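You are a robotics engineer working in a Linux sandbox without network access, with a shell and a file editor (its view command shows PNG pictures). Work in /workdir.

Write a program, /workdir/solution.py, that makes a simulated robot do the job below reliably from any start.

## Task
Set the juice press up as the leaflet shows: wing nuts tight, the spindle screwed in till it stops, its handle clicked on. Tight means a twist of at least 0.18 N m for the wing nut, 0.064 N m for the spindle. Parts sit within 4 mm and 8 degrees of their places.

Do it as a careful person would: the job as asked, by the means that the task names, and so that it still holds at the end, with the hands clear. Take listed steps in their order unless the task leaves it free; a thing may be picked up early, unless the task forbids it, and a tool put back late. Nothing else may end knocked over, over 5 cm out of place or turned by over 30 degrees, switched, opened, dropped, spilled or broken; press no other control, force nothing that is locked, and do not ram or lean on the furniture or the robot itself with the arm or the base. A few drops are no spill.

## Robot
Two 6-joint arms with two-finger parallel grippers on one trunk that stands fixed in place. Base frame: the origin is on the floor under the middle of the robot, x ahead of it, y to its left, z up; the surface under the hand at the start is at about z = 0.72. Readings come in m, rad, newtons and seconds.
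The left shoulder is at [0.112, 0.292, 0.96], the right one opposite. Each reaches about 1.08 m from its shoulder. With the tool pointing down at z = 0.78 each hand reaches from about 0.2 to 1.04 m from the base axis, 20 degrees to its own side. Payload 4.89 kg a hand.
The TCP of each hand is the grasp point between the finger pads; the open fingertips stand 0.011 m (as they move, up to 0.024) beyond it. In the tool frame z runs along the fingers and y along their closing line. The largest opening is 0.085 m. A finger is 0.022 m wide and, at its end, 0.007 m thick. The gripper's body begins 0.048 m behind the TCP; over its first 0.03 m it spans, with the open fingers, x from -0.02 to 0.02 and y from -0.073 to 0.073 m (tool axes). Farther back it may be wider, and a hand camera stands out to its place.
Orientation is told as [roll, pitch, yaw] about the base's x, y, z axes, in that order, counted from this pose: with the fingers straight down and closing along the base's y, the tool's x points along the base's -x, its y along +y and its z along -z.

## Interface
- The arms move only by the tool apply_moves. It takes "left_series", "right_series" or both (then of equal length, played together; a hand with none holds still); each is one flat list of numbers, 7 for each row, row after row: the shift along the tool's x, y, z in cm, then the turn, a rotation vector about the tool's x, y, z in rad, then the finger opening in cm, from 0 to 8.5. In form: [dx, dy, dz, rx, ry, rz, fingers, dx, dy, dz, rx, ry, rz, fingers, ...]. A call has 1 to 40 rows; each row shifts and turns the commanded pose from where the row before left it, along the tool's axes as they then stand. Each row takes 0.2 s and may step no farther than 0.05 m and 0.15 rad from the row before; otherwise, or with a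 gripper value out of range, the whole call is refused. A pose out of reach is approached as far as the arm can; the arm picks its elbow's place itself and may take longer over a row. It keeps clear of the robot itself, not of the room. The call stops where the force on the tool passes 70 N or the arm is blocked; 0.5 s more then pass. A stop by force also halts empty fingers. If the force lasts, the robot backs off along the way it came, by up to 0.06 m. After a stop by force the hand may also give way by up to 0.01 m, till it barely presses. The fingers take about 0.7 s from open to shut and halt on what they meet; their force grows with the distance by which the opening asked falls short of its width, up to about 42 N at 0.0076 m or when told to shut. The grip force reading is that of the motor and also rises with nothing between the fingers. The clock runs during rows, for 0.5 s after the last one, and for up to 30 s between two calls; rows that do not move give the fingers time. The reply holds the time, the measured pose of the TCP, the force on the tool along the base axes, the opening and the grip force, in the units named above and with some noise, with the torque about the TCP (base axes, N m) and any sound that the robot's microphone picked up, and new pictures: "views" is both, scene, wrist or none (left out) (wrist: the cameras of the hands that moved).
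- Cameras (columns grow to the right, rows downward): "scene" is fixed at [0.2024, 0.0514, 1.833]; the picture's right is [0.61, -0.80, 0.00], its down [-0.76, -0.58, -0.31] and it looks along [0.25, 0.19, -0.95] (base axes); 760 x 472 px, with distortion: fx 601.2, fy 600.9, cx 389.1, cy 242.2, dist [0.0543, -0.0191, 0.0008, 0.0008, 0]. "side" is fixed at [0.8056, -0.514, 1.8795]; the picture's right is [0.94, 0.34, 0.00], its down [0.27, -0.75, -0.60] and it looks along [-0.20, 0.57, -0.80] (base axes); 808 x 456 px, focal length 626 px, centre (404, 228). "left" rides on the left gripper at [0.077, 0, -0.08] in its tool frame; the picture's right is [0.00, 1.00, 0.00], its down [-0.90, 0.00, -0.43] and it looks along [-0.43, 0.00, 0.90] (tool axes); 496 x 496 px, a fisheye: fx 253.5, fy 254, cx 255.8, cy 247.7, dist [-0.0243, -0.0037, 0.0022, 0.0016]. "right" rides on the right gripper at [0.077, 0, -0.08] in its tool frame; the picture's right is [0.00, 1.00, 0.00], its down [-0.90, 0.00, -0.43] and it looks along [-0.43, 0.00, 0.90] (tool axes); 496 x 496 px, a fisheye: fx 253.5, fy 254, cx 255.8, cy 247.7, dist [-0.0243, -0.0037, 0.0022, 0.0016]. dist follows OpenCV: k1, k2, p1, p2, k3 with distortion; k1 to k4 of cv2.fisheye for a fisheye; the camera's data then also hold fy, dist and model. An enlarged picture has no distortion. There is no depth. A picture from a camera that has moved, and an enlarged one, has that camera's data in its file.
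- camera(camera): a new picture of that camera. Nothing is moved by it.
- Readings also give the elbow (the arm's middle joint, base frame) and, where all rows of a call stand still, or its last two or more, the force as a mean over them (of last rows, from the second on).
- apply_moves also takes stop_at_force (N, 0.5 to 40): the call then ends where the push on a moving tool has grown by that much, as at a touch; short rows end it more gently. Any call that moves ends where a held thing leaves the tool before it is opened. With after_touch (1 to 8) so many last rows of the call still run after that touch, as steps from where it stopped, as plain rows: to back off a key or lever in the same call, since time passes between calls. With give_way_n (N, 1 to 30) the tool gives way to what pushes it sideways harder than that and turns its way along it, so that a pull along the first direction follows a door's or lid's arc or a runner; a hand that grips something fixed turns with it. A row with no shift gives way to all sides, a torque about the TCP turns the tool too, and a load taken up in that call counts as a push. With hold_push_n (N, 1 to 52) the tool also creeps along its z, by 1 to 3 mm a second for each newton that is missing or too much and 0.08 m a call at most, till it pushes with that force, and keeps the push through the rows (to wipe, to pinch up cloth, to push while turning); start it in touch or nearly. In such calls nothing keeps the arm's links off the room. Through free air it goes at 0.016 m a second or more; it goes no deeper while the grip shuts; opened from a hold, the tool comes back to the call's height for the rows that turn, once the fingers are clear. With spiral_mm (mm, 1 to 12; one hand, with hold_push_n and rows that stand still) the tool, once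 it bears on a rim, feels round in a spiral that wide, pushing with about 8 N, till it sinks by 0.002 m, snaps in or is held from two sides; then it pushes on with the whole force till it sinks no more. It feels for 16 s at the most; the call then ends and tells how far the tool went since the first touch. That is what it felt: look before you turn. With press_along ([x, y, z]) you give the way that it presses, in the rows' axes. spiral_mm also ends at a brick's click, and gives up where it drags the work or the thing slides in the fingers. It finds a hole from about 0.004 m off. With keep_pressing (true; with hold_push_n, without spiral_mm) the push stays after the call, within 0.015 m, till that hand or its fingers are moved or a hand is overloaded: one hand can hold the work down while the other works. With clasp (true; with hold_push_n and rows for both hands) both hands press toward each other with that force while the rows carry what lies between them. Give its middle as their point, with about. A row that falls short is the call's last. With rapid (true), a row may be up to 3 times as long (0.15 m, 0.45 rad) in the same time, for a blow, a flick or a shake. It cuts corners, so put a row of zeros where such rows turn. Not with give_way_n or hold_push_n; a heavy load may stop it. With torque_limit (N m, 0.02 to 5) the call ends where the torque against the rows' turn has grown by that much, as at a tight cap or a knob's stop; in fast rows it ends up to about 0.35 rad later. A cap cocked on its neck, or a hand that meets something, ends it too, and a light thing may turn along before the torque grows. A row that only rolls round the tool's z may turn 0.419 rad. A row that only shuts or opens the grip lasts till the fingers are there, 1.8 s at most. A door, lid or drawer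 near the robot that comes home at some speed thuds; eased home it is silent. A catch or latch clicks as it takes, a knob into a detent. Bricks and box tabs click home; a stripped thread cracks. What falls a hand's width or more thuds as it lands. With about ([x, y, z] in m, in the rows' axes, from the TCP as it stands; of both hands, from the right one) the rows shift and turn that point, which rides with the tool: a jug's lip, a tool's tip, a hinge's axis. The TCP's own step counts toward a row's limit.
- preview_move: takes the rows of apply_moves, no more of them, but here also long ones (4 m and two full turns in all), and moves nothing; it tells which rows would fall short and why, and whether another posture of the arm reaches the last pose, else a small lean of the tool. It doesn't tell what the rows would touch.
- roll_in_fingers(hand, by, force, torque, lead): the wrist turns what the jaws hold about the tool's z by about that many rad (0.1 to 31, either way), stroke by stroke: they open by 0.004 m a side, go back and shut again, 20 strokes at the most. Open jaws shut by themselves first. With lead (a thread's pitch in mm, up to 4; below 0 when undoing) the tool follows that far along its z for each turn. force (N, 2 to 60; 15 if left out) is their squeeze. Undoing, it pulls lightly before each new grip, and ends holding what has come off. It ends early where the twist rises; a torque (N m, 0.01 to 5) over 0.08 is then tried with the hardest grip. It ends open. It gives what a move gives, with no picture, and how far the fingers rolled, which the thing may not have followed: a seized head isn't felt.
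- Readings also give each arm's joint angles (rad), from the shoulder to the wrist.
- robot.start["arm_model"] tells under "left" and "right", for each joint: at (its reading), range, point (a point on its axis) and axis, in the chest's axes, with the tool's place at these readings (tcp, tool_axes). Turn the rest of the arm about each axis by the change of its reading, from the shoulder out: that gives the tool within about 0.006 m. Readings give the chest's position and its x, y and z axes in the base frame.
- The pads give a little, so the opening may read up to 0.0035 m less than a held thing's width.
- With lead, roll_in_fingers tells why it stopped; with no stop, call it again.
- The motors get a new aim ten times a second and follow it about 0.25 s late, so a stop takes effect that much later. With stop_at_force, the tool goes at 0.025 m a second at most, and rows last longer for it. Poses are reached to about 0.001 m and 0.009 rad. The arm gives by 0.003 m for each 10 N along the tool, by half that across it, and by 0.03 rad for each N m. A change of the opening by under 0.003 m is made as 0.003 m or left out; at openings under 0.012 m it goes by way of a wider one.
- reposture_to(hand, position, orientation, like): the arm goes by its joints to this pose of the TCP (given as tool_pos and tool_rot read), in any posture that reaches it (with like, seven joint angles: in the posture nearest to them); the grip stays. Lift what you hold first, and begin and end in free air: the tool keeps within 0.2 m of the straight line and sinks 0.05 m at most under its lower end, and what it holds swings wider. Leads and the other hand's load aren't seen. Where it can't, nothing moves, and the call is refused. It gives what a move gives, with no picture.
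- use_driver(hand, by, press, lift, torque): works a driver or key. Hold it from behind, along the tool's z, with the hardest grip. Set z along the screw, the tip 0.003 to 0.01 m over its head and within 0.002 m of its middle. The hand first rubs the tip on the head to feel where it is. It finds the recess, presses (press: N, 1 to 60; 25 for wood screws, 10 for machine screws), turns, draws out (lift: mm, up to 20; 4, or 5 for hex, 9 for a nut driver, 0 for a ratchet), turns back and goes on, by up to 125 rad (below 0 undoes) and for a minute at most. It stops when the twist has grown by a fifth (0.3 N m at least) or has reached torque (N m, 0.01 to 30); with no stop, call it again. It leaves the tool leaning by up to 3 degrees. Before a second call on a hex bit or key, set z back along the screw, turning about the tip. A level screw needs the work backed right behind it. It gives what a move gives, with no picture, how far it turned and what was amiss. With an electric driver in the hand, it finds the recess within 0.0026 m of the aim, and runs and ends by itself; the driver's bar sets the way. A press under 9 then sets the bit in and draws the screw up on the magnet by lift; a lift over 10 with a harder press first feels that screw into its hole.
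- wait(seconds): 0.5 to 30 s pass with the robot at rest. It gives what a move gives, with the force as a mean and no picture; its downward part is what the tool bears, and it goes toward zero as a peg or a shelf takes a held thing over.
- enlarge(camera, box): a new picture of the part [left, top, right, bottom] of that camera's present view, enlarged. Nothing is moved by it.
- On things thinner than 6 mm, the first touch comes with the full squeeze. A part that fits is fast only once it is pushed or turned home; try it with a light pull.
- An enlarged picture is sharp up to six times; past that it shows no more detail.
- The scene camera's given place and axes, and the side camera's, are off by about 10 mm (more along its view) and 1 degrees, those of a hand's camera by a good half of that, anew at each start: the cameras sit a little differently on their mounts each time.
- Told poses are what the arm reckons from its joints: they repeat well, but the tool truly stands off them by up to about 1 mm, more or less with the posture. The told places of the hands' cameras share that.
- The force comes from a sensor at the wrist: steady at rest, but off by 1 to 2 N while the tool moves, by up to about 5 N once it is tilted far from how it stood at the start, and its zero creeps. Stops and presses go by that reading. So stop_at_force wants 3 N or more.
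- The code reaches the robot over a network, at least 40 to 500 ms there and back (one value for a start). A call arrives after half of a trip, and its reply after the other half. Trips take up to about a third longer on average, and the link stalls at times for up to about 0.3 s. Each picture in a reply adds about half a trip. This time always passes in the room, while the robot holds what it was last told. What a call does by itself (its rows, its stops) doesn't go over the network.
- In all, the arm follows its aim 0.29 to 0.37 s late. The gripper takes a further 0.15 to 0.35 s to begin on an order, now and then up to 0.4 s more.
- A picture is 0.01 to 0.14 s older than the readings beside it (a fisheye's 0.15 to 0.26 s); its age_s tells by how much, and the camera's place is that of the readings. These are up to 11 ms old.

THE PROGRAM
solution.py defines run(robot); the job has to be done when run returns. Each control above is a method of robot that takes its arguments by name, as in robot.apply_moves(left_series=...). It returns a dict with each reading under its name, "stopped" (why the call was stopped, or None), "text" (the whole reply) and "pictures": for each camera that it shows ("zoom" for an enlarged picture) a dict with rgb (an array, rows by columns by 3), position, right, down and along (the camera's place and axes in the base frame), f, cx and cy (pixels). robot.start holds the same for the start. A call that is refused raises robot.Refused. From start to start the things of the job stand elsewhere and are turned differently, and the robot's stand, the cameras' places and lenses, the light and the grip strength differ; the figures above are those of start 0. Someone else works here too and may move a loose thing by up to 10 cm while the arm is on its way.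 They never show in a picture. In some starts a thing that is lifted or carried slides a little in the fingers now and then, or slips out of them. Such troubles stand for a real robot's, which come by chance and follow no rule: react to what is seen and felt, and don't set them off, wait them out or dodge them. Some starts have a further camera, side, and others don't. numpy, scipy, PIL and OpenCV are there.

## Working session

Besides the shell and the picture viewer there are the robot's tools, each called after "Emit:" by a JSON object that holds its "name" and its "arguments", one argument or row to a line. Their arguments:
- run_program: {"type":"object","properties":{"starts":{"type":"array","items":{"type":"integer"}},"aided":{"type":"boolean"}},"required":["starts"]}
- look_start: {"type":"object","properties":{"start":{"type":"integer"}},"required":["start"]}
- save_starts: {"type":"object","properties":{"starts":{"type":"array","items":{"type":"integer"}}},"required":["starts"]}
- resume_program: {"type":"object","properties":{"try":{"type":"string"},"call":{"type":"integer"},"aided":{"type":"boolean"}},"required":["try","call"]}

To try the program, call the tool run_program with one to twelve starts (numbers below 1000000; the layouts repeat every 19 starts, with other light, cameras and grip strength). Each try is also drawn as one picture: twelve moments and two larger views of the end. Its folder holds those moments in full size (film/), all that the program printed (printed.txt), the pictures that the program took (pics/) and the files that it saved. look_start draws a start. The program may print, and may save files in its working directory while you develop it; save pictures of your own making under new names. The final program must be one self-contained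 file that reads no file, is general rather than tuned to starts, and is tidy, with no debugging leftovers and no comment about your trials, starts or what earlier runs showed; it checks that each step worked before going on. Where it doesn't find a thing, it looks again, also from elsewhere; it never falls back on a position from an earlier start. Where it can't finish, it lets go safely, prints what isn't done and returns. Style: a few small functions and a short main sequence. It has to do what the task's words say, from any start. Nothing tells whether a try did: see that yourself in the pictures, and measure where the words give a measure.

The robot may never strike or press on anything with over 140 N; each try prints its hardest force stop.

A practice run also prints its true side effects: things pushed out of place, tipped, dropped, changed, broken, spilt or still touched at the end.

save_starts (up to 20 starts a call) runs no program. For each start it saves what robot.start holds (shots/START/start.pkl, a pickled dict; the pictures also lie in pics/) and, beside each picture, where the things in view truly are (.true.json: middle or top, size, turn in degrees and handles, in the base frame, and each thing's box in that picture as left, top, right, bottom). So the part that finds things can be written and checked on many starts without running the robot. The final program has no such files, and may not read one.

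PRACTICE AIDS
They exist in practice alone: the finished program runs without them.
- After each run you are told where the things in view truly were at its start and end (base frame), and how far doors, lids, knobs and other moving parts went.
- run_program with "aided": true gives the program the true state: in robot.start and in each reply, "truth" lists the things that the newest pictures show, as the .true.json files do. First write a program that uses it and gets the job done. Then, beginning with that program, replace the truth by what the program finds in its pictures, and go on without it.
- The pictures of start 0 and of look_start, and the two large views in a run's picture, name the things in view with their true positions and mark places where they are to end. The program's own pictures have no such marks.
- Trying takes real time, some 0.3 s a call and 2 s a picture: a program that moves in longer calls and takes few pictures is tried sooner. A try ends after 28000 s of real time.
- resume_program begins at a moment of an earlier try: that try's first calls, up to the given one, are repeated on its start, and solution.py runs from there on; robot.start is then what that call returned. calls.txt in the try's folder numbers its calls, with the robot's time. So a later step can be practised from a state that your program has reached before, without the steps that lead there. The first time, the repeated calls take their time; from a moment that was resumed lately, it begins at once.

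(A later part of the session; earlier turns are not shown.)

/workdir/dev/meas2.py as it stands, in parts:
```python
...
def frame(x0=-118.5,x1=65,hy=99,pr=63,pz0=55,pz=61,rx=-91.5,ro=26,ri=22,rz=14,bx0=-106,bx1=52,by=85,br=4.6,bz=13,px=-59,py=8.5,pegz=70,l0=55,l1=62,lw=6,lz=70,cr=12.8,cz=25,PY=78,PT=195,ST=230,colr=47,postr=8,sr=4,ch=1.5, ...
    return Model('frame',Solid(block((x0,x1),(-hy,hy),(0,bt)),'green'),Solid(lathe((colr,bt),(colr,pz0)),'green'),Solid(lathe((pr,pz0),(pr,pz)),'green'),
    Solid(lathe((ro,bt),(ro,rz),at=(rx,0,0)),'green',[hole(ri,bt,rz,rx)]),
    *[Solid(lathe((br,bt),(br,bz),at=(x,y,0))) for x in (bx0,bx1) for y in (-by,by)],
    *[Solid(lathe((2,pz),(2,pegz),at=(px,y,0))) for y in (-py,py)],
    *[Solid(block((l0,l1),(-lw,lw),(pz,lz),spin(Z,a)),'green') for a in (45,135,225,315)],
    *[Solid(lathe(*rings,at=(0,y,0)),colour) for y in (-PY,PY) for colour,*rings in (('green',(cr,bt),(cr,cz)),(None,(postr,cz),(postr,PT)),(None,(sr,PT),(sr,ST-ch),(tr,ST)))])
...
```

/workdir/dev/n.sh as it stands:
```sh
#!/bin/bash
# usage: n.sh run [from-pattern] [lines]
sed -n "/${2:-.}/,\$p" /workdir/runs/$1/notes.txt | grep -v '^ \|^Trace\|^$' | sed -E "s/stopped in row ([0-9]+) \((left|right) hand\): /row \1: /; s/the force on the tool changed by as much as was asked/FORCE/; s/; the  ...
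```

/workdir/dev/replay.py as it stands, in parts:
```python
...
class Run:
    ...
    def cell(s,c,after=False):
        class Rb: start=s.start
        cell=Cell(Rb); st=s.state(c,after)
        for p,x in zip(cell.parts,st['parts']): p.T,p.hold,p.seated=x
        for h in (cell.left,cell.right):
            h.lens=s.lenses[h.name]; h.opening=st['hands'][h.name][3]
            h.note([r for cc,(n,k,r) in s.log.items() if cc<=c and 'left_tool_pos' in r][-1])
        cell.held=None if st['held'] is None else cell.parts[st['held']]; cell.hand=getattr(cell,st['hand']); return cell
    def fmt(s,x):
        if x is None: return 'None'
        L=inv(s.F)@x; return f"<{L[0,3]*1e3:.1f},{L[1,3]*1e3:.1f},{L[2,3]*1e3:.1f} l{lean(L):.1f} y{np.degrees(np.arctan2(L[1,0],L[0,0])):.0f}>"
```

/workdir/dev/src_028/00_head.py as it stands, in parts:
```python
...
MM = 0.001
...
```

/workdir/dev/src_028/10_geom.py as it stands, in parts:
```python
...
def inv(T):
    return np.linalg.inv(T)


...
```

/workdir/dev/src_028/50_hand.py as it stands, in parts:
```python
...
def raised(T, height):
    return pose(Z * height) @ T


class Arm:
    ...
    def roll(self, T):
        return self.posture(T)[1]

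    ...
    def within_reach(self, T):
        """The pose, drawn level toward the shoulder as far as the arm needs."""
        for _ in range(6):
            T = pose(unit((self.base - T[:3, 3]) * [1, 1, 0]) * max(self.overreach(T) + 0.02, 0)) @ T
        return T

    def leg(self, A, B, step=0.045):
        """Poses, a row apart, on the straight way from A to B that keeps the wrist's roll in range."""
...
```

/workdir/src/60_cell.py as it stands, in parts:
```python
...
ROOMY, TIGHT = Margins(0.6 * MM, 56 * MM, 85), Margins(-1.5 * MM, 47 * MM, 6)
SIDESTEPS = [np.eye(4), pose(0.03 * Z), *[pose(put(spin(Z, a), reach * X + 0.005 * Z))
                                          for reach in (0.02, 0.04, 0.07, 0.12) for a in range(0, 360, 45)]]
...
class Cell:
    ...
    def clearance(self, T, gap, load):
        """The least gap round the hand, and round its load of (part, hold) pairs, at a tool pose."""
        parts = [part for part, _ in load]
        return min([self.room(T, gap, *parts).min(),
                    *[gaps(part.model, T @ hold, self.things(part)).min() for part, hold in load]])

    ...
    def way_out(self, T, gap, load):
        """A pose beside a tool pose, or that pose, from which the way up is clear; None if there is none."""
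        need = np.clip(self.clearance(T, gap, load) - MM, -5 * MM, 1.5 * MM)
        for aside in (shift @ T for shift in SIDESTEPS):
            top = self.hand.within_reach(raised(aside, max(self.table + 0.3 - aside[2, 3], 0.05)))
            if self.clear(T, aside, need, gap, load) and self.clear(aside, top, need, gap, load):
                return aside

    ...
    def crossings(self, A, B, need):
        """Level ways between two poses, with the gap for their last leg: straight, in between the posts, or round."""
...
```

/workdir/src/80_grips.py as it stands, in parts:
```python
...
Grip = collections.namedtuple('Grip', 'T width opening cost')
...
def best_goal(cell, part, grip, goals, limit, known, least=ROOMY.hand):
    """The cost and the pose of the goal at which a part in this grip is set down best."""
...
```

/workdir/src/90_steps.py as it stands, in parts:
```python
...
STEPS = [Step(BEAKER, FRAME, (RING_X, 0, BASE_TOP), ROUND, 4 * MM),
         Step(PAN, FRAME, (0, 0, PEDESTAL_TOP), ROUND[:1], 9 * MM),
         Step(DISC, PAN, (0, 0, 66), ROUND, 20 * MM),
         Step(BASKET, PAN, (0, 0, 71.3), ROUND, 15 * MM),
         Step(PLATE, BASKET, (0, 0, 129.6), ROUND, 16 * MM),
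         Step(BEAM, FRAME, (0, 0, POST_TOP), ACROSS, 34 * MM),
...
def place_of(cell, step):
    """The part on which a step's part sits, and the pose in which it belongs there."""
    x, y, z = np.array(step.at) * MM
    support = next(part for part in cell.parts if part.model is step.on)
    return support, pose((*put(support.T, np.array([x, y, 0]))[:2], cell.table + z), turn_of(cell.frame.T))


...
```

```bash
cd /workdir; cat src/90_steps.py; cat dev/replay.py; cat dev/why.py
```

```text
# ---------------------------------------------------------------- the steps of the leaflet

def shift(cell, part, places, goals=()):
    """Moves a part with either hand to one of some places, from which it can go on to its goals; False if neither can."""
    for hand in (cell.left, cell.right):
        if effort(cell, hand, part, part.T, places) == np.inf:
            continue
        useful = [(cost + (effort(cell, cell.left, part, T, goals) if goals else 0), T) for cost, T in places]
        if effort(cell, hand, part, part.T, useful) < np.inf:
            work_with(cell, hand)
            if pick(cell, part, useful, find(cell, part)):
                put_down(cell, useful)
                return True
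    return False


def put_aside(cell, part, goals=()):
    """Moves a part to a free place, or tips it upright there if it has fallen over; False if neither can be done."""
    for tip in part.model.tips if goals and part.fallen else ():
        goals = free_places(cell, part, tip)
        if shift(cell, part, goals):
            part.lost = True
            return True
    return any(shift(cell, part, free_places(cell, part, rest), goals) for rest in part.rests)


def movable(cell, part, supposed):
    """Whether a part could be taken if some others had supposed poses, with None for those that are gone."""
    actual, places = {other: other.T for other in supposed}, free_places(cell, part, part.rests[0])
    for other, T in supposed.items():
        other.T = T
    possible = any(effort(cell, hand, part, part.T, places) < np.inf for hand in (cell.left, cell.right))
    for other, T in actual.items():
        other.T = T
    return possible


def hemming(cell, part):
    """The loose parts that keep the hand from a part, the nearest first."""
    distance = {other: other.model.distance(other.T, np.array([part.middle]))[0] - part.model.radius
                for other in cell.loose(part) if other.T is not None}
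    near = sorted((other for other in distance if distance[other] < 0.12), key=distance.get)
    if not movable(cell, part, dict.fromkeys(near)):
        return []
    return [other for other in near if movable(cell, part, {other: None})] or near


def make_way(cell, part, goals):
    """Moves a part, or else what hems it in, so that it can be taken to its goals; else narrows the margins."""
    if not (put_aside(cell, part, goals) or any(put_aside(cell, other) for other in hemming(cell, part))):
        if cell.margins is TIGHT:
            raise Trouble(f'the {part.model.name} cannot be reached')
        cell.margins = TIGHT


# A part ends at a place (mm) on the axis of another, in one of some turns. It enters a guide of some
# depth on the way there, and is let go a rise above the place, to drop or to be fastened from there.
Step = collections.namedtuple('Step', 'model on at turns entry rise fasten', defaults=[0, None])
STEPS = [Step(BEAKER, FRAME, (RING_X, 0, BASE_TOP), ROUND, 4 * MM),
         Step(PAN, FRAME, (0, 0, PEDESTAL_TOP), ROUND[:1], 9 * MM),
         Step(DISC, PAN, (0, 0, 66), ROUND, 20 * MM),
         Step(BASKET, PAN, (0, 0, 71.3), ROUND, 15 * MM),
         Step(PLATE, BASKET, (0, 0, 129.6), ROUND, 16 * MM),
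         Step(BEAM, FRAME, (0, 0, POST_TOP), ACROSS, 34 * MM),
         *[Step(WASHER, FRAME, (0, y, 211.8), ROUND, 15 * MM, 3.5 * MM) for y in (POST_Y, -POST_Y)],
         *[Step(NUT, FRAME, (0, y, 214.8), ROUND, 8 * MM, 7 * MM, screw) for y in (POST_Y, -POST_Y)],
         Step(SPINDLE, BEAM, (0, 0, 162.5), ROUND, 48.5 * MM, 11.5 * MM, screw),
         Step(HANDLE, SPINDLE, (0, 0, 264.3), ACROSS, 10 * MM, 2.2 * MM, click_on)]


def place_of(cell, step):
    """The part on which a step's part sits, and the pose in which it belongs there."""
    x, y, z = np.array(step.at) * MM
    support = next(part for part in cell.parts if part.model is step.on)
    return support, pose((*put(support.T, np.array([x, y, 0]))[:2], cell.table + z), turn_of(cell.frame.T))


def in_place(T, place, step):
    x, y, z = (T - place)[:3, 3]
    return (np.hypot(x, y) < 2.8 * MM and -3 * MM < z < step.rise + 3 * MM and lean(T) < 6.5
            and min(apart(level(T), place @ turn)[1] for turn in step.turns) < 0.14)


def fetch(cell, part, place, step, goals):
    """Picks a step's part up, clearing the way if need be; False if it stands in its place already."""
    for _ in range(5):
        work_with(cell, cell.left)
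        views = find(cell, part)
        if in_place(part.T, place, step):
            return False
        if pick(cell, part, goals, views):
            return True
        make_way(cell, part, goals)
    raise Trouble(f'the {part.model.name} cannot be picked up')


def confirm(cell, part, place, step):
    """Checks by eye that a part that was let go sits in its place."""
    view = cell.hand.look(part.middle, part.model.radius + 0.012)
    part.T, score = fit(part.model, part.T, [view], freedom(1, 1.5, 1, 3), narrowing(2.5), cell.things(part)[1:])
    if score < 0.45 or not in_place(part.T, place, step):
        find(cell, part)
    if not in_place(part.T, place, step):
        raise Trouble(f'the {part.model.name} does not sit in its place')


def fit_on(cell, part, step):
    """One attempt at a step, from wherever its part is."""
    support, place = place_of(cell, step)
    goals = [(0, raised(place, step.rise) @ turn) for turn in step.turns]
    if cell.held or fetch(cell, part, place, step, goals):
        lower(cell, carry(cell, goals, step.entry + 14 * MM, support), step.entry)
        release(cell)
        confirm(cell, part, place, step)
    if step.fasten:
        part.T = upright_at(raised(place, (part.T - place)[2, 3]), part.T)
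        step.fasten(cell, part, place)
        confirm(cell, part, place, step._replace(rise=0))
    part.T, part.seated = upright_at(pose((*part.T[:2, 3], place[2, 3])), part.T), True


def shut_in(cell, part):
    """Whether the press, once built up as far as a part's step, would leave no way to take that part."""
    before = itertools.takewhile(lambda step: step.model is not part.model, STEPS)
    built = {step.model: cell.frame.T @ pose(np.array(step.at) * MM) @ step.turns[0] for step in before}
    return not movable(cell, part, {other: built[other.model] for other in cell.parts if other.model in built})


def look_ahead(cell):
    """Takes out early the small parts that would be shut in behind the press."""
    for part in cell.loose():
        if part.model in (NUT, HANDLE) and part.T is not None:
            x, y, _ = put(inv(cell.frame.T), part.middle)
            if x > 0.03 and abs(y) < 0.16 and shut_in(cell, part):
                put_aside(cell, part)


def recover(cell, part, attempt):
    """Gets ready for a new attempt after a mishap."""
    back_off(cell)
    if attempt % 2 == 0 or cell.held is not part:
        let_go(cell)
    if not cell.held:
        for other in cell.loose(part):
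            if other.lost:
                find(cell, other)
        if attempt % 4 == 0:
            take_stock(cell, scan(cell), [cell.board, *cell.loose(part)])


def do(cell, step):
    """Does a step of the leaflet, with new attempts after mishaps."""
    part = min((p for p in cell.loose() if p.model is step.model), key=lambda p: p.T is None)
    cell.margins, troubles = ROOMY, collections.Counter()
    while troubles.total() < 12 and max(troubles.values(), default=0) < 5:
        try:
            if troubles:
                recover(cell, part, troubles.total())
            if step is STEPS[0] and not cell.held:
                look_ahead(cell)
            return fit_on(cell, part, step)
        except (Trouble, cell.hand.robot.Refused) as trouble:
            troubles[str(trouble)] += 1
            print(f'{part.model.name}, attempt {troubles.total()}: {trouble}')
    raise Trouble(f'the {part.model.name} could not be fitted')


def clear_hands(cell):
    """Lets go of whatever is held and takes the working hand away."""
    for attempt in range(3 if cell.frame.T is not None else 0):
        try:
            if attempt or cell.hand.opening < cell.hand.gap - 2:
                back_off(cell)
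            let_go(cell)
            return park(cell, cell.hand)
        except (Trouble, cell.hand.robot.Refused) as trouble:
            print(f'The hand is not clear: {trouble}.')


def run(robot):
    cell, undone = Cell(robot), list(STEPS)
    try:
        survey(cell)
        while undone:
            do(cell, undone[0])
            del undone[0]
        print('The juice press is set up.')
    except (Trouble, robot.Refused) as trouble:
        print(f'Stopped: {trouble}. Not fitted:', ', '.join(step.model.name for step in undone))
    clear_hands(cell)
import sys,pickle,time,json,glob; sys.path.insert(0,'/workdir/dev')
from view import *
g=load(); globals().update({k:v for k,v in g.items() if not k.startswith('__')})
np.set_printoptions(precision=3,suppress=True,linewidth=200)
def stream(p):
    with open(p,'rb') as f:
        while True:
            try: yield pickle.load(f)
            except EOFError: return
class Run:
    def __init__(s,d):
        s.d=d=(glob.glob(f'/workdir/runs/{d}')+glob.glob(f'/workdir/runs/{d}*'))[0]; s.log={c:(n,k,r) for c,n,k,r in stream(d+'/log.pkl')}; s.rec=list(stream(d+'/rec.pkl'))
        s.start=dict(s.log[0][2]); s.start['pictures']={c:s.dec(p) for c,p in s.start['pictures'].items()}
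        s.looks={c:k for c,t,k in s.rec if t=='look'}
        if 'state' in s.rec[-1][2] or any('state' in k for k in s.looks.values()):
            st=[k['state'] for c,t,k in s.rec if 'state' in k][-1]; s.F=st['parts'][0][0]; s.lenses={}
            for n,h in st['hands'].items():
                s.start['pictures'].setdefault(n,dict(h[4],rgb=np.full((496,496,3),128,np.uint8)))
                s.lenses[n]=L=Lens(s.start['pictures'][n],pose(s.start[n+'_tool_pos'],Rotation.from_euler('xyz',s.start[n+'_tool_rot']).as_rotvec())@DOWN); L.mount=h[2] if isinstance(h[2],tuple) else MOUNT; L.mount=L.mount[0] if isinstance(L.mount,tuple) else L.mount; L.error,L.table=h[:2]; L.error=L.error if h[2] is None or isinstance(h[2],tuple) else MOUNT@L.error@inv(MOUNT)
            s.lens=s.lenses['left']; return
        s.lens=Lens(s.start['pictures']['left']); s.lenses={'left':s.lens}
        for c,t,k in s.rec:
            if t=='survey': s.F=k['F']; s.lens.error=k['error']
            if t=='truth': s.truth=k['truth']
    def dec(s,p): return dict(p,rgb=cv2.imdecode(p['rgb'],1))
    def view(s,c):
        k=s.looks[c]; p=s.dec(list(s.log[c][2]['pictures'].values())[0]); v=View(p,s.lenses[k.get('side','left')],k['gap']); v.call=c; return v
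    def survey(s):
        e=[c for c,t,k in s.rec if t=='survey'][0]; return [s.view(c) for c in s.looks if c<=e][1:]
    def get(s,tag): return [(c,k) for c,t,k in s.rec if t==tag]
    def state(s,c,after=False):
        r=[k['state'] for cc,t,k in s.rec if cc<=c and 'state' in k and (after or cc<c or t=='look' or c not in s.looks)]; return r[-1]
    def cell(s,c,after=False):
        class Rb: start=s.start
        cell=Cell(Rb); st=s.state(c,after)
        for p,x in zip(cell.parts,st['parts']): p.T,p.hold,p.seated=x
        for h in (cell.left,cell.right):
            h.lens=s.lenses[h.name]; h.opening=st['hands'][h.name][3]
            h.note([r for cc,(n,k,r) in s.log.items() if cc<=c and 'left_tool_pos' in r][-1])
        cell.held=None if st['held'] is None else cell.parts[st['held']]; cell.hand=getattr(cell,st['hand']); return cell
    def fmt(s,x):
        if x is None: return 'None'
        L=inv(s.F)@x; return f"<{L[0,3]*1e3:.1f},{L[1,3]*1e3:.1f},{L[2,3]*1e3:.1f} l{lean(L):.1f} y{np.degrees(np.arctan2(L[1,0],L[0,0])):.0f}>"
def why(cell,part):
    c=collections.Counter(); lift={m.name:round(1000*min(gaps(part.model,raised(part.T,h*MM),[(m,T)]).min() for h in (8,18,30)),1) for m,T in cell.things(part)}
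    for grip in GRIPS[part.model]:
        A=part.T@grip.T
        if lean(A@DOWN)>50: continue
        if awkwardness(A,cell.hand,0)>1e9: c['reach']+=1; continue
        if gaps(jaws(round(grip.opening)), grip.T, [(part.model, np.eye(4))]).min() < MM: c['self']+=1; continue
        r=set()
        for d,gap in((0,grip.width),(4*MM,grip.opening),(.02,grip.opening),(.04,grip.opening),(.06,grip.opening)):
            T=backed(A,d)
            if 1: r|={'arm-'+m.name.split()[-1] for m,at in cell.things(part) if m.distance(at,cell.hand.forearm(T)).min()<cell.margins.arm}
            for m,at in cell.things(part):
                if gaps(gripper(round(gap)),T,[(m,at)]).min()<.6*MM: r.add(m.name.split()[-1])
        c['+'.join(sorted(r))]+=1
    return f"{(put(inv(cell.frame.T),part.middle)*1000).round()} {[(k,v) for k,v in lift.items() if v<0]} {c.most_common(6)}"


def nearly(cell,part,n=8,grips_=None,maxlean=80):
    """grips with the best least gap; names what limits them"""
    out=[]
    for grip in grips_ or GRIPS[part.model]:
        A=part.T@grip.T
        if lean(A@DOWN)>maxlean or awkwardness(A,cell.hand,0)>1e9: continue
        w=[(gaps(jaws(round(grip.opening)), grip.T, [(part.model, np.eye(4))]).min()-.4*MM,'self')]
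        for d,gap in((0,grip.width),(4*MM,grip.opening),(.02,grip.opening),(.04,grip.opening),(.06,grip.opening)):
            T=backed(A,d,part); G=gripper(round(gap)); skin=put(T,G.skin)
            for m,at in cell.things(part):
                a=m.distance(at,cell.hand.forearm(T)).min()-cell.margins.arm
                if a<0: w.append((a,'arm-'+m.name.split()[-1]))
                if np.linalg.norm(put(at,m.middle)-put(T,G.middle))<m.radius+G.radius+FAR:
                    g=m.gaps(at,skin); w.append((min(g),f'{m.name.split()[-1]}#{np.argmin(g)}@{d*1e3:.0f}'))
                    g=G.gaps(T,put(at,m.skin)); w.append((min(g),f'{m.name.split()[-1]}>h{np.argmin(g)}@{d*1e3:.0f}'))
            if min(w)[0]<-.012: break
        w.sort(); out.append((w[0][0],f"w{grip.width} c{grip.cost:.1f} lean{lean(A@DOWN):.0f}/{lean(grip.T@DOWN):.0f} "+' '.join(f'{b}:{a*1e3:.1f}' for a,b in w[:3])))
    return [s for _,s in sorted(out,reverse=True)[:n]]
```

```bash
cd /workdir; cat src/85_handle.py src/87_fasten.py src/50_hand.py
```

```text
# ---------------------------------------------------------------- picking up and setting down

def landing(cell, part, T):
    """Where a part first meets something if it falls straight down from a pose."""
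    while T[2, 3] > cell.table and gaps(part.model, raised(T, -3 * MM), cell.things(part)).min() > -MM:
        T = raised(T, -3 * MM)
    return T


def check_hold(cell, point, radius):
    """Pictures a spot and refits the held part in that picture; returns the view."""
    hand, part = cell.hand, cell.held
    view, others = hand.look(point, radius), cell.things()[1:]
    part.T = hand.T @ part.hold
    shown = 1 - cell.hidden(part, view.eye)
    T, score = fit(part.model, part.T, [view], freedom(1, 0.3, 2, 2), narrowing(1.5), others)
    if score < 0.55 * shown:
        T, score = best([(T, score + 0.1), refit(part.model, part.T, [view], others)])
    off_pads = part.model.distance(T, put(hand.T, np.array([0.012 * Z]))) > 0.02
    if score < 0.35 * shown or hand.gap < hand.opening + 1.5 or off_pads:
        cell.held, part.lost, part.T = None, True, landing(cell, part, part.T)
        raise Trouble(f'the {part.model.name} is not in the hand')
    part.T, part.hold = T, inv(hand.T) @ T
    return view


def slid(part, hold):
    """How far the held part has moved in the fingers since it was held so."""
    points = np.array([0 * Z, 2 * part.model.middle]) if part.model.fold == 0 else part.model.skin
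    return np.linalg.norm(put(part.hold, points) - put(hold, points), axis=1).max()


def approach(cell, part, goals, views):
    """Brings the open hand over a part, as seen from there; returns the grip, or None if there is none."""
    hand = cell.hand
    for _ in range(4):
        grip = plan(cell, part, goals)[1]
        if not grip:
            return None
        hand.spread(grip.opening)
        hover = backed(part.T @ grip.T, HOVER, part)
        if apart(hand.T, hover)[0] > 3 * MM:
            cell.travel(hover)
        planned, views = part.T, [*views[:2], hand.look(part.middle, part.model.radius + 0.012)]
        if not recheck(cell, part, views):
            part.tried.append(grip.T)
            views = find(cell, part)
        elif (apart(planned, part.T)[0] < 4 * MM and apart(planned, part.T)[1] < 0.12 and lift_for(cell, part) is not None
              and tightness(part.T @ grip.T, cell, part, grip.width, grip.opening, cell.margins.hand - 0.8 * MM) < np.inf):
            return grip
    raise Trouble(f'the {part.model.name} could not be approached')


def close_on(cell, part, grip):
    """Goes down from hovering, and shuts the fingers on a part."""
    hand, T = cell.hand, part.T @ grip.T
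    hand.move(backed(T, HOVER, part), rest=0)
    for _ in range(2):
        hand.move(T, step=3.5 * MM, stop_at_force=6)
    if apart(hand.T, T)[0] > 2.5 * MM:
        raise Trouble(f'the fingers met something beside the {part.model.name}')
    if part.model in (WASHER, NUT) and cell.room(raised(T, -1.5 * MM), grip.width, part).min() < 0:
        hand.move(raised(T, -4 * MM), step=0.5 * MM, stop_at_force=3)
        hand.move(raised(hand.aim, 0.8 * MM))
    view = hand.look(part.middle, part.model.radius + 0.012)
    score = fit(part.model, part.T, [view], freedom(0.7, 0.5, 1, 2), narrowing(1.2, 0.7), cell.things(part)[1:])[1]
    if score < 0.35 * (1 - cell.hidden(part, view.eye)):
        raise Trouble(f'the {part.model.name} is no longer there')
    hand.fingers(grip.width - 10)
    cell.held, part.hold = part, inv(hand.T) @ part.T
    if abs(hand.gap - grip.width) > 2.5:
        hand.fingers(0)
        check_hold(cell, part.middle, part.model.radius + 0.012)


def pick(cell, part, goals, views):
    """Picks a part up so that it can be set down at one of the goals; False if there is no way to."""
    hand, grip = cell.hand, approach(cell, part, goals, views)
    if not grip:
        return False
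    part.tried.append(grip.T)
    lift = lift_for(cell, part)
    close_on(cell, part, grip)
    start, hold = hand.aim, part.hold
    if hand.move(lift @ start, step=4 * MM, stop_at_force=20):
        raise Trouble(f'the {part.model.name} did not come free')
    check_hold(cell, put(hand.T @ hold, part.model.middle), part.model.radius + 0.012)
    if slid(part, hold) > 7 * MM:
        hand.move(start, step=2.5 * MM, stop_at_force=4)
        release(cell)
        raise Trouble(f'the {part.model.name} slid in the fingers')
    return True


def carry(cell, goals, height, support=None):
    """Takes the held part to a height over the best goal; returns that goal as seen from there."""
    hand, part = cell.hand, cell.held
    for _ in range(3):
        held = Grip(inv(part.hold), hand.gap + 1, None, 0)
        goal = best_goal(cell, part, held, [(cost, raised(T, 2 * MM)) for cost, T in goals], np.inf, {}, TIGHT.hand)[1]
        if goal is None:
            raise Trouble(f'there is no room to set the {part.model.name} down')
        goal = raised(goal, -2 * MM)
        cell.travel(raised(goal, height) @ held.T)
        view = check_hold(cell, put(raised(goal, height / 2), part.model.middle), part.model.radius + height / 2 + 0.02)
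        if apart(part.hold, inv(held.T))[0] < 3 * MM and apart(part.hold, inv(held.T))[1] < 0.07:
            break
    if support:
        others = [*cell.things(support)[1:], (part.model, part.T)]
        T, score = fit(support.model, support.T, [view], freedom(1, 0.1, 0, 0), narrowing(1.5), others)
        if score > 0.3:
            goal = T @ inv(support.T) @ goal
    return goal


def lower(cell, goal, entry):
    """Lowers the held part to a goal, feeling for the way in if it lands on a rim."""
    hand, part = cell.hand, cell.held

    def short():
        return (hand.T @ part.hold - goal)[2, 3]

    if not hand.move(raised(goal, entry + 6 * MM) @ inv(part.hold), step=5 * MM, stop_at_force=8):
        hand.move(raised(goal, -0.5 * MM) @ inv(part.hold), step=2.5 * MM, stop_at_force=8)
    if np.clip(entry / 2, 2 * MM, 3 * MM) < short() < entry + 6 * MM:
        hand.play([hand.aim] * 3, hold_push_n=8, spiral_mm=4, press_along=(-hand.T[2, :3]).tolist())
        hand.move(raised(hand.T, -short()), step=2.5 * MM, stop_at_force=8)
    if short() > 3.5 * MM:
        raise Trouble(f'the {part.model.name} did not go down into its place')


def withdraw(cell):
    if cell.hand.move(backed(cell.hand.aim, HOVER), step=5 * MM, stop_at_force=8):
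        raise Trouble('the hand did not come clear')


def release(cell):
    """Opens the fingers and lifts the hand off the part."""
    hand, part = cell.hand, cell.held
    part.T, cell.held = hand.T @ part.hold, None
    hand.fingers(loose_gap(part, hand.gap) + 2)
    withdraw(cell)


def put_down(cell, places):
    entry = SOCKET_DEPTH if cell.held.model is SPINDLE else 0
    lower(cell, carry(cell, places, entry + LIFT), entry)
    release(cell)


def back_off(cell):
    """Lifts the hand after a mishap; it keeps what it still holds."""
    hand, part = cell.hand, cell.held
    if not part:
        hand.fingers(max(hand.opening, hand.gap + LET_GO))
    hand.move(backed(hand.aim, 0.04), step=5 * MM, stop_at_force=15)
    if part:
        check_hold(cell, put(hand.T @ part.hold, part.model.middle), part.model.radius + 0.02)


def let_go(cell):
    """Puts down what the hand holds, in a free place."""
    if cell.held:
        put_down(cell, [place for rest in cell.held.model.rests for place in free_places(cell, cell.held, rest)])
# ---------------------------------------------------------------- seating, screwing and clicking on

ROLL_END = 2.88
Thread = collections.namedtuple('Thread', 'grips twist')
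THREADS = {NUT: Thread(grips(around(HALVES, z=19), 4, (4,), (0,), spare=44), 0.36),
           SPINDLE: Thread(grips(around(ROUND, z=93), 28, (7,), (0,), spare=12), 0.2)}
HUB_GRIPS = grips(around(HALVES, z=9), 26, (5,), (0,))


def upright_at(place, T):
    """A place, turned about the vertical as a pose is."""
    return pose(place[:3, 3], turn_of(level(T)))


def regrip(cell, part, grips):
    """Rolls the open hand back as far as it goes, and shuts it on a part that stands on its thread."""
    hand = cell.hand
    grip = min((g for g in grips if hand.roll(part.T @ g.T) > -ROLL_END), key=lambda g: hand.roll(part.T @ g.T))
    T, hand.opening = part.T @ grip.T, grip.opening
    if apart(hand.aim, T)[0] > 8 * MM or lean(hand.aim @ DOWN) > 3:
        cell.travel(raised(T, 0.03))
    else:
        hand.twirl(hand.roll(T) - hand.roll(hand.aim), 0.4)
        hand.settle()
    if hand.move(T, step=3.5 * MM, stop_at_force=6):
        raise Trouble(f'the fingers met something beside the {part.model.name}')
    zero = hand.twist
    hand.fingers(grip.width - 10)
    if not max(grip.width - 5, 1.5) < hand.gap < grip.width + 4:
        raise Trouble(f'the fingers missed the {part.model.name}')
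    return zero


def tighten(hand, twist):
    """Turns on in small steps; True once the wrist keeps reading a twist."""
    for _ in range(16):
        if hand.roll(hand.aim) > ROLL_END:
            break
        hand.twirl(0.03, 0.1)
        for _ in range(3 if hand.twist >= twist else 0):
            hand.play([hand.aim])
            if hand.twist >= 0.9 * twist:
                return True
    return False


def follow(cell, part, place):
    """Refits the height and the turn of a part on its thread."""
    view = cell.hand.look(part.middle, part.model.radius + 0.008)
    T, score = fit(part.model, part.T, [view], freedom(1, 1.5, 0.5, 8), narrowing(2.5), cell.things(part)[1:])
    if score > 0.3:
        part.T = upright_at(raised(place, max((T - place)[2, 3], 0)), T)


def screw(cell, part, place):
    """Turns a part that stands on its thread home, stroke by stroke, and tightens it."""
    hand, thread = cell.hand, THREADS[part.model]
    for stroke in range(24):
        zero, before = regrip(cell, part, thread.grips), hand.T
        speed = 0.32 if stroke and (part.T - place)[2, 3] > 4 * MM else 0.16
        stopped = hand.twirl(ROLL_END - hand.roll(before), speed, hold_push_n=4, torque_limit=0.5 * thread.twist)
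        tight = stopped and tighten(hand, zero + thread.twist)
        if tight and (part.T - place + hand.T - before)[2, 3] > 3.5 * MM:
            hand.twirl(-ROLL_END - hand.roll(hand.aim), 0.16)
            tight = False
        part.T = raised(part.T @ pose(turn=Z * (hand.roll(before) - hand.roll(hand.T))), (hand.T - before)[2, 3])
        hand.fingers(thread.grips[0].opening)
        follow(cell, part, place)
        if tight:
            return withdraw(cell)
    raise Trouble(f'the {part.model.name} does not get tight')


def withstands_pull(cell, part):
    """Tries whether a part is fast, with a light pull."""
    hand = cell.hand
    regrip(cell, part, HUB_GRIPS)
    start = hand.aim
    fast = hand.move(raised(start, 4 * MM), step=0.5 * MM, stop_at_force=4)
    hand.move(start, step=MM, stop_at_force=10)
    hand.fingers(HUB_GRIPS[0].opening)
    withdraw(cell)
    return bool(fast)


def click_on(cell, part, place):
    """Presses the handle home with the shut fingertips."""
    hand, top = cell.hand, pose(2 * part.model.middle + fingertip(0) * MM * Z)
    T = min((part.T @ top @ turn @ DOWN for turn in ROUND), key=lambda T: apart(T, hand.aim)[1])
    cell.travel(raised(T, 0.02))
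    hand.fingers(0)
    hand.move(raised(T, -0.022), step=1.2 * MM, stop_at_force=32)
    clicked = any(sound in hand.reply.get('heard', '') for sound in ('snap', 'click'))
    withdraw(cell)
    if not (clicked or withstands_pull(cell, part)):
        raise Trouble('the handle did not click on')
# ---------------------------------------------------------------- the arms and their hands

DOWN = spin(Y, 180)
ARM_REACH, ROLL_RANGE = 0.81, 2.95
CAMERA, SIGHT = MOUNT[:3, 3], MOUNT[:3, 2]


def gaze(yaw, slant):
    """The turn of the tool in which its camera looks toward yaw, this far off the vertical."""
    return spin(Z, yaw) @ spin(Y, 25.5 - slant) @ DOWN


def raised(T, height):
    return pose(Z * height) @ T


class Arm:
    """The build of an arm, with its elbow up and its forearm on the outer side of the tool."""

    def __init__(self, name):
        self.name, self.side = name, 1 if name == 'left' else -1
        self.base = np.array([0.06, 0.42 * self.side, 0.96])

    def posture(self, T):
        """For a tool pose: the wrist's three joints, out to the forearm's end, and the wrist's roll."""
        wrist, (a, b, c) = T[:3, 3] - 0.242 * T[:3, 2], T[:3, 2]
        x, y, _ = wrist - self.base
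        heading = np.arctan2(y, x) + self.side * np.arcsin(min(0.134 / np.hypot(x, y), 1))
        u, v = -np.sin(heading), np.cos(heading)
        out = unit(np.array([-c * v, c * u, a * v - b * u]))
        joints = wrist + np.array([0 * out, -0.1 * out, -0.1 * out + 0.127 * self.side * np.array([u, v, 0])])
        return joints, np.arctan2(out @ T[:3, 1], -out @ T[:3, 0])

    def roll(self, T):
        return self.posture(T)[1]

    def rolled(self, T, roll):
        return T @ pose(turn=Z * (roll - self.roll(T)))

    def forearm(self, T):
        """Points in the wrist's joints and along the forearm."""
        wrist, bend, end = self.posture(T)[0]
        way, length = unit(end - self.base), np.linalg.norm(end - self.base)
        along = min((0.425 ** 2 + length ** 2 - 0.392 ** 2) / (2 * length), 0.425)
        elbow = self.base + along * way + np.sqrt(0.425 ** 2 - along ** 2) * unit(Z - way[2] * way)
        corner = 1.1 * bend - 0.1 * wrist
        return np.vstack([np.linspace(wrist - 0.02 * T[:3, 2], corner, 4),
                          np.linspace(corner, 1.16 * end - 0.16 * bend, 5), np.linspace(end, elbow, 12)])

    def overreach(self, T):
        return np.linalg.norm(self.posture(T)[0][2] - self.base) - ARM_REACH

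    def reachable(self, T):
        (wrist, bend, end), roll = self.posture(T)
        return (0.22 < np.linalg.norm(end - self.base) < ARM_REACH and abs(roll) < ROLL_RANGE
                and min(wrist[0], T[0, 3]) > 0.26 and abs(unit(end - bend) @ T[:3, 2]) < 0.85)

    def within_reach(self, T):
        """The pose, drawn level toward the shoulder as far as the arm needs."""
        for _ in range(6):
            T = pose(unit((self.base - T[:3, 3]) * [1, 1, 0]) * max(self.overreach(T) + 0.02, 0)) @ T
        return T

    def leg(self, A, B, step=0.045):
        """Poses, a row apart, on the straight way from A to B that keeps the wrist's roll in range."""
        swing = np.cross(A[:3, 2], B[:3, 2])
        swing = unit(swing) * np.arctan2(np.linalg.norm(swing), A[:3, 2] @ B[:3, 2])
        first, last = self.roll(A), self.roll(B)
        count = max(int(np.ceil(max(apart(A, B)[0] / step, apart(A, B)[1] / 0.14))), 1)
        while True:
            path = [self.rolled(pose(A[:3, 3] + s * (B[:3, 3] - A[:3, 3]), swing * s) @ pose(turn=turn_of(A)),
                                first + s * (last - first)) for s in np.linspace(0, 1, count + 1)]
            if max(apart(*pair)[1] for pair in itertools.pairwise(path)) < 0.145:
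                return path[1:]
            count += 1 + count // 8


class Hand(Arm):
    """One hand: T is where it is, aim where it was sent, gap and opening are the same for its fingers (mm)."""

    def __init__(self, robot, name):
        super().__init__(name)
        self.note(robot.start)
        self.robot, self.picture = robot, robot.start['pictures'][name]
        self.lens, self.opening = Lens(self.picture, self.T), 85

    def note(self, reply):
        self.reply, self.gap = reply, reply[f'{self.name}_finger_gap'] / MM
        self.twist = reply[f'{self.name}_ft_torque'][2]
        turn = Rotation.from_euler('xyz', reply[f'{self.name}_tool_rot']).as_rotvec()
        self.aim = self.T = pose(reply[f'{self.name}_tool_pos'], turn) @ DOWN
        return reply.get('stopped')

    def play(self, path, **options):
        """Runs through poses a row apart; tells why it was stopped, if it was."""
        path = [self.aim, *path]
        for i in range(0, len(path) - 1, 40):
            steps = [inv(A) @ B for A, B in itertools.pairwise(path[i:i + 41])]
            rows = [float(v) for step in steps for v in (*step[:3, 3] * 100, *turn_of(step), self.opening / 10)]
            stopped = self.note(self.robot.apply_moves(**{f'{self.name}_series': rows}, **options))
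            if stopped or 'spiral_mm' in options:
                return stopped
            self.aim = path[i:i + 41][-1]
            if 'hold_push_n' in options:
                self.aim = raised(self.aim, (self.T - self.aim)[2, 3])

    def move(self, *poses, step=0.045, rest=3, **options):
        """Goes straight from pose to pose, and rests for some rows."""
        path = [self.aim]
        for T in poses:
            path += self.leg(path[-1], T, step)
        stopped = self.play(path[1:] + path[-1:] * rest, **options)
        if rest and not stopped:
            self.settle()
        return stopped

    def settle(self):
        """Takes where the free hand has come to rest as its aim, so that the next move makes up for the lag."""
        self.aim = pose(self.T[:3, 3], turn_of(self.aim @ pose(turn=0.3 * turn_of(inv(self.aim) @ self.T))))

    def twirl(self, angle, step, **options):
        """Rolls the wrist by an angle, clockwise as the hand sees it."""
        angles = np.linspace(0, angle, int(abs(angle) / step) + 2)[1:]
        return self.play([self.aim @ pose(turn=Z * a) for a in (*angles, angle, angle)], **options)

    def fingers(self, opening):
        self.opening = float(np.clip(opening, 0, 85))
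        self.play([self.aim] * 2)

    def spread(self, opening):
        """Sets the empty fingers to an opening, unless they have it."""
        if abs(self.gap - opening) > 2:
            self.fingers(opening)

    def look(self, point, radius):
        """A picture of what lies within a radius round a point."""
        eye = View(self.picture, self.lens, self.gap)
        eye.tool = self.T
        half = max(int(eye.data['f'] * np.arctan2(radius, np.linalg.norm(point - eye.eye))), 36)
        if half > 135:
            picture = self.robot.camera(camera=self.name)['pictures'][self.name]
        else:
            u, v = np.clip(eye.project(point), half, np.subtract(eye.size, half)).astype(int).tolist()
            picture = self.robot.enlarge(camera=self.name, box=[u - half, v - half, u + half, v + half])['pictures']['zoom']
        return View(picture, self.lens, self.gap)
```

```bash
cd /workdir; export OMP_NUM_THREADS=1 OPENBLAS_NUM_THREADS=1; W=170 dev/n.sh 030_start89 '.' 80 | tail -45
```

```text
[53 157s] approach Grip(w4 c0.5 tilt45) <-384.3,195.2,0.9 l0.0 y-16> 0.596 lean 45
[58 168s] close_on gap 4.7 F [2.9,1.6,0.1] off [0.6,-0.3,-0.2]
[60 171s] hold <-378.9,194.5,23.2 l2.0 y-16> moved [3.0,-1.0,-5.6] [-0.9,0.7,1.7] 0.503 gap 4.7 F [2.6,1.3,-1.7]
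[62 179s]  hold <-301.1,240.1,92.1 l121.8 y0> moved [-0.0,0.7,0.7] [-0.3,0.0,-0.0] 0.561 gap 4.7 F [3.8,3.2,-0.7]
[62 179s] carry <-300.1,240.0,92.6 l122.0 y0> 0.561 lean 76
[65 188s] TUMBLED pan <-301.1,240.1,92.1 l121.8 y0>
[70 204s] find pan <-249.8,331.5,-0.0 l0.0 y6> 0.808
[74 213s] find pan <-249.8,331.6,-0.2 l0.0 y6> 0.779
[77 222s] approach Grip(w4 c0.5 tilt45) <-250.0,331.7,0.8 l0.0 y6> 0.669 lean 45
[82 234s] close_on gap 4.7 F [2.9,-0.6,-1.9] off [0.3,0.3,0.1]
[84 236s] hold <-250.0,326.4,22.2 l1.3 y12> moved [2.5,-1.4,-4.5] [-5.3,0.3,-3.4] 0.594 gap 4.7 F [2.4,-0.5,-4.0]
[87 246s] release gap 12.7 F [2.8,-0.6,-2.6]
[87 246s] TUMBLE FAILED pan the pan slid in the fingers
[94 260s] find pan <-249.2,327.4,-0.8 l0.0 y12> 0.739
[94 260s]  shut_in False wing nut <112.8,-36.2,8.9 l94.3 y-145>
[98 267s]   find beaker <-158.4,179.9,0.2 l0.0 y-2> 0.764
[101 272s]   approach Grip(w43 c0.0 tilt0) <-158.5,180.0,0.3 l0.0 y-0> 0.733 lean 0
[106 283s]   close_on gap 43.2 F [0.0,0.4,1.5] off [-0.2,-0.5,0.0]
[108 286s]   hold <-158.6,180.7,19.4 l0.4 y-0> moved [-0.1,0.3,0.5] [-0.2,0.3,-0.1] 0.685 gap 43.2 F [-0.1,0.3,-0.3]
[110 291s]    hold <-91.0,-0.2,30.3 l0.2 y-60> moved [-0.4,-0.1,-0.1] [0.2,-0.2,-0.1] 0.769 gap 43.2 F [0.0,-0.1,0.4]
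[110 291s]   carry <-90.7,0.8,12.1 l0.0 y-60> 0.512 lean 0
[112 296s]   lower <-91.3,0.7,12.1 l0.2 y-60> gap 43.2 F [0.1,0.1,0.9]
[114 302s]   release gap 52.0 F [-0.1,0.0,0.2]
[115 302s]   confirm beaker <-92.1,0.5,12.7 l0.4 y-60> 0.751
[115 302s] do DONE beaker
[120 311s]   find pan <-249.1,326.6,-0.2 l0.0 y11> 0.778
[123 320s]   approach Grip(w4 c0.0 tilt12) <-249.4,326.8,0.3 l0.0 y11> 0.756 lean 12
[128 332s]   close_on gap 3.9 F [1.1,-0.4,-0.2] off [-0.0,0.5,0.4]
[130 335s]   hold <-249.4,328.8,20.5 l0.4 y10> moved [-2.0,0.1,0.3] [0.7,0.3,1.4] 0.657 gap 3.9 F [0.4,-0.4,-2.0]
[130 335s]    carry TROUBLE there is no free way for the arm
[132 339s]  hold <-249.1,328.6,60.8 l0.4 y10> moved [-0.2,-0.2,0.2] [0.1,-0.2,-0.1] 0.65 gap 3.9 F [0.4,-0.1,-2.2]
[132 339s]    carry TROUBLE there is no free way for the arm
[134 343s]  hold <-249.5,328.2,101.0 l0.3 y10> moved [0.2,0.3,-0.0] [-0.1,0.2,0.2] 0.643 gap 3.9 F [0.7,-0.3,-1.9]
[134 343s]    carry TROUBLE there is no free way for the arm
[136 347s]  hold <-249.2,327.7,140.9 l0.2 y10> moved [0.1,-0.2,-0.0] [0.0,-0.0,-0.0] 0.628 gap 3.9 F [0.9,-0.3,-1.8]
[136 347s]    carry TROUBLE there is no free way for the arm
[138 351s]  hold <-249.1,327.7,181.0 l0.1 y10> moved [0.1,0.3,-0.0] [0.1,-0.1,-0.1] 0.618 gap 3.9 F [0.6,-0.1,-2.3]
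[138 351s]    carry TROUBLE there is no free way for the arm
[138 351s]  do TROUBLE the pan could not be fitted
[140 355s] hold <-248.3,327.1,221.0 l0.2 y10> moved [0.0,-0.8,0.1] [0.1,-0.0,0.1] 0.601 gap 3.9 F [0.5,-0.4,-1.9]
[142 360s]   hold <-271.3,220.1,21.0 l0.2 y-30> moved [-0.2,0.5,-0.2] [-0.3,-0.2,-0.3] 0.644 gap 3.9 F [0.1,-0.4,-1.6]
[142 360s]  carry <-270.0,220.0,1.0 l0.0 y-30> 0.644 lean 12
[144 365s]  lower <-269.5,220.7,0.9 l0.1 y-30> gap 3.9 F [0.4,-0.1,-1.8]
[146 370s]  release gap 12.0 F [0.1,-0.4,-0.7]
[147 376s] end cpu 58.473
```

```bash
cd /workdir; export OMP_NUM_THREADS=1 OPENBLAS_NUM_THREADS=1; cat > /tmp/a.py <<'E'
exec(open('/workdir/dev/replay.py').read())
R=Run('030_start89'); cell=R.cell(130,True)
part=cell.held; hand=cell.hand
step=STEPS[1]; sup,place=place_of(cell,step)
goals=[(0, raised(place, step.rise) @ turn) for turn in step.turns]
held=Grip(inv(part.hold),hand.gap+1,None,0)
c,goal=best_goal(cell, part, held, [(cost, raised(T, 2 * MM)) for cost, T in goals], np.inf, {}, TIGHT.hand)
print(c,R.fmt(goal))
goal=raised(goal,-2*MM)
B=raised(goal,step.entry+14*MM)@held.T
A=hand.aim; shape=(hand.gap,[(part,part.hold)])
print('A',R.fmt(A),'B',R.fmt(B), hand.roll(A),hand.roll(B))
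print([cell.clearance(T,*shape) for T in (A,B)])
ends=[cell.way_out(T,*shape) for T in (A,B)]
print([R.fmt(e) for e in ends])
for p in cell.parts: print(p.model.name,R.fmt(p.T))
T=B
need = np.clip(cell.clearance(T, *shape) - MM, -5 * MM, 1.5 * MM)
for k,sh in enumerate(SIDESTEPS[:12]):
    aside=sh@T
    top = hand.within_reach(raised(aside, max(cell.table + 0.3 - aside[2, 3], 0.05)))
    print(k,[round(cell.clearance(x,*shape)*1e3,1) for x in hand.leg(T,aside,0.012)],[round(cell.clearance(x,*shape)*1e3,1) for x in hand.leg(aside,top,0.012)])
E
python /tmp/a.py
```

```text
0.24790813261146194 <0.0,-0.0,64.0 l0.0 y0>
A <-197.1,320.9,51.0 l168.2 y-93> B <50.1,-16.1,115.8 l168.2 y-105> -0.806263377138261 -1.2913140229031026
[np.float64(0.001488016996054442), np.float64(0.008229313979920785)]
['<-197.1,320.9,51.0 l168.2 y-93>', '<50.1,-16.1,115.8 l168.2 y-105>']
press frame <-0.0,0.0,0.0 l0.0 y-0>
parts board <-44.2,-250.0,-0.1 l0.0 y3>
cross beam <83.9,-263.5,18.6 l0.2 y84>
pan <-249.4,326.8,0.3 l0.0 y11>
basket <-213.4,-20.7,0.0 l0.0 y0>
pressing plate <-73.3,326.5,-0.6 l0.0 y-0>
beaker <-92.1,0.5,12.0 l0.0 y-60>
drain disc <-198.3,-135.5,4.1 l8.7 y1>
spindle <-74.0,-315.9,8.1 l0.0 y-0>
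handle <-159.4,-331.2,8.2 l0.0 y10>
wing nut <-85.5,-156.5,16.8 l90.0 y125>
wing nut <112.8,-36.2,8.9 l94.3 y-145>
washer <-169.6,-195.3,17.4 l2.1 y0>
washer <-166.5,-260.3,18.3 l1.0 y-0>
0 [np.float64(8.2)] [np.float64(8.3), np.float64(10.4), np.float64(12.4), np.float64(12.4), np.float64(13.0), np.float64(15.0), np.float64(15.0), np.float64(15.0), np.float64(15.0), np.float64(15.0), np.float64(15.0), np.float64(15.0), np.float64(15.0), np.float64(15.0), np.float64(15.0), np.float64(15.0)]
1 [np.float64(8.3), np.float64(8.5), np.float64(12.4)] [np.float64(12.4), np.float64(12.5), np.float64(15.0), np.float64(15.0), np.float64(15.0), np.float64(15.0), np.float64(15.0), np.float64(15.0), np.float64(15.0), np.float64(15.0), np.float64(15.0), np.float64(15.0), np.float64(15.0)]
2 [np.float64(15.0), np.float64(15.0)] [np.float64(15.0), np.float64(15.0), np.float64(15.0), np.float64(15.0), np.float64(15.0), np.float64(15.0), np.float64(15.0), np.float64(15.0), np.float64(15.0), np.float64(15.0), np.float64(15.0), np.float64(15.0), np.float64(15.0), np.float64(15.0), np.float64(15.0)]
3 [np.float64(8.7), np.float64(2.9)] [np.float64(2.9), np.float64(2.9), np.float64(2.9), np.float64(2.9), np.float64(2.9), np.float64(2.9), np.float64(2.9), np.float64(3.0), np.float64(3.0), np.float64(7.1), np.float64(7.1), np.float64(7.7), np.float64(15.0), np.float64(15.0), np.float64(15.0)]
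4 [np.float64(5.3), np.float64(-4.6)] [np.float64(-4.6), np.float64(-4.6), np.float64(-4.6), np.float64(-4.6), np.float64(-4.6), np.float64(-4.6), np.float64(-4.5), np.float64(-4.5), np.float64(-0.5), np.float64(-0.5), np.float64(-0.5), np.float64(3.7), np.float64(15.0), np.float64(15.0), np.float64(15.0)]
5 [np.float64(-0.4), np.float64(-8.8)] [np.float64(-5.0), np.float64(-4.9), np.float64(-4.8), np.float64(3.0), np.float64(3.0), np.float64(3.0), np.float64(3.0), np.float64(3.1), np.float64(3.1), np.float64(7.1), np.float64(7.1), np.float64(7.3), np.float64(15.0), np.float64(15.0), np.float64(15.0)]
6 [np.float64(-1.4), np.float64(-7.1)] [np.float64(-7.0), np.float64(-7.0), np.float64(-2.2), np.float64(7.6), np.float64(15.0), np.float64(15.0), np.float64(15.0), np.float64(15.0), np.float64(15.0), np.float64(15.0), np.float64(15.0), np.float64(15.0), np.float64(15.0), np.float64(15.0), np.float64(15.0)]
7 [np.float64(3.2), np.float64(-4.1)] [np.float64(-3.5), np.float64(-2.1), np.float64(-0.2), np.float64(2.1), np.float64(3.0), np.float64(3.0), np.float64(2.9), np.float64(3.0), np.float64(3.0), np.float64(7.1), np.float64(7.1), np.float64(7.7), np.float64(15.0), np.float64(15.0), np.float64(15.0)]
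8 [np.float64(5.3), np.float64(-4.6)] [np.float64(-4.6), np.float64(-4.6), np.float64(-4.6), np.float64(-4.6), np.float64(-4.6), np.float64(-4.6), np.float64(-4.5), np.float64(-4.5), np.float64(-0.5), np.float64(-0.5), np.float64(-0.5), np.float64(3.7), np.float64(15.0), np.float64(15.0), np.float64(15.0)]
9 [np.float64(8.7), np.float64(2.9)] [np.float64(2.9), np.float64(2.9), np.float64(2.9), np.float64(2.9), np.float64(2.9), np.float64(2.9), np.float64(3.0), np.float64(3.0), np.float64(3.1), np.float64(7.1), np.float64(7.1), np.float64(7.3), np.float64(15.0), np.float64(15.0), np.float64(15.0)]
10 [np.float64(15.0), np.float64(15.0), np.float64(15.0), np.float64(15.0)] [np.float64(15.0), np.float64(15.0), np.float64(15.0), np.float64(15.0), np.float64(15.0), np.float64(15.0), np.float64(15.0), np.float64(15.0), np.float64(15.0), np.float64(15.0), np.float64(15.0), np.float64(15.0), np.float64(15.0), np.float64(15.0), np.float64(15.0)]
11 [np.float64(8.7), np.float64(2.9), np.float64(-1.8), np.float64(-5.4)] [np.float64(-5.4), np.float64(-5.4), np.float64(-5.4), np.float64(-5.4), np.float64(-5.4), np.float64(-5.4), np.float64(-5.3), np.float64(-5.3), np.float64(-1.3), np.float64(-1.2), np.float64(-1.2), np.float64(3.7), np.float64(15.0), np.float64(15.0), np.float64(15.0)]
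```

```bash
cd /workdir; export OMP_NUM_THREADS=1 OPENBLAS_NUM_THREADS=1; cat >> /tmp/a.py <<'E'
print('----')
floor=cell.table+.12
tops = max(A[2, 3], B[2, 3], floor + 0.02) + np.arange(0, 0.32, 0.09)
for top in tops:
    over = [hand.within_reach(raised(T, top - T[2, 3])) for T in ends]
    print(round((top-cell.table)*1e3),[R.fmt(o) for o in over])
    for way,ln in cell.crossings(*over,MM):
        print('   ',[[int(round(cell.clearance(x,*shape)*1e3)) for x in hand.leg(a,b,0.04)] for a,b in itertools.pairwise([way[0],*way])])
print(A[:3,3],B[:3,3],cell.frame.T[:3,3])
E
python /tmp/a.py | sed -n '/----/,$p'
```

```text
----
140 ['<-197.1,320.9,140.0 l168.2 y-93>', '<50.1,-16.1,140.0 l168.2 y-105>']
    [[1], [15, 15, 15, 15, 15, 7, -18, -13, -5, -16, 11]]
    [[1], [15, 15, 15, 15, 15, 15, 15, 15, 15], [15, 7, 3, -14, 11]]
    [[1], [-1000, -1000, -1000], [15, 15, 15, 15, 15, 15, 15, 15, 15], [15, 7, 3, -14, 11]]
    [[1], [15, 15, 15, 15, 15, 15, 15, 15, 15, 15, 15, 15, 15, 15], [15, 15, 15, 15, 15, 15, -10, -7, -8, 11]]
230 ['<-197.1,320.9,230.0 l168.2 y-93>', '<50.1,-16.1,230.0 l168.2 y-105>']
    [[1], [15, 15, 15, 15, 15, 15, 15, -3, -2, -2, 15]]
    [[1], [15, 15, 15, 15, 15, 15, 15, 15, 15, 15, 15, 15, 15, 15], [15, 15, 15, 15, 15, 15, 15, 15, 15, 15]]
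320 ['<-197.1,320.9,320.0 l168.2 y-93>', '<50.1,-16.1,320.0 l168.2 y-105>']
    [[1], [15, 15, 15, 15, 15, 15, 15, 15, 15, 15, 15]]
    [[1], [15, 15, 15, 15, 15, 15, 15, 15, 15, 15, 15, 15, 15, 15], [15, 15, 15, 15, 15, 15, 15, 15, 15, 15]]
410 ['<-197.1,320.9,410.0 l168.2 y-93>', '<50.1,-16.1,410.0 l168.2 y-105>']
    [[1], [15, 15, 15, 15, 15, 15, 15, 15, 15, 15, 15]]
    [[1], [15, 15, 15, 15, 15, 15, 15, 15, 15, 15, 15, 15, 15, 15], [15, 15, 15, 15, 15, 15, 15, 15, 15, 15]]
[0.528 0.682 0.771] [0.775 0.345 0.836] [0.725 0.361 0.721]
```

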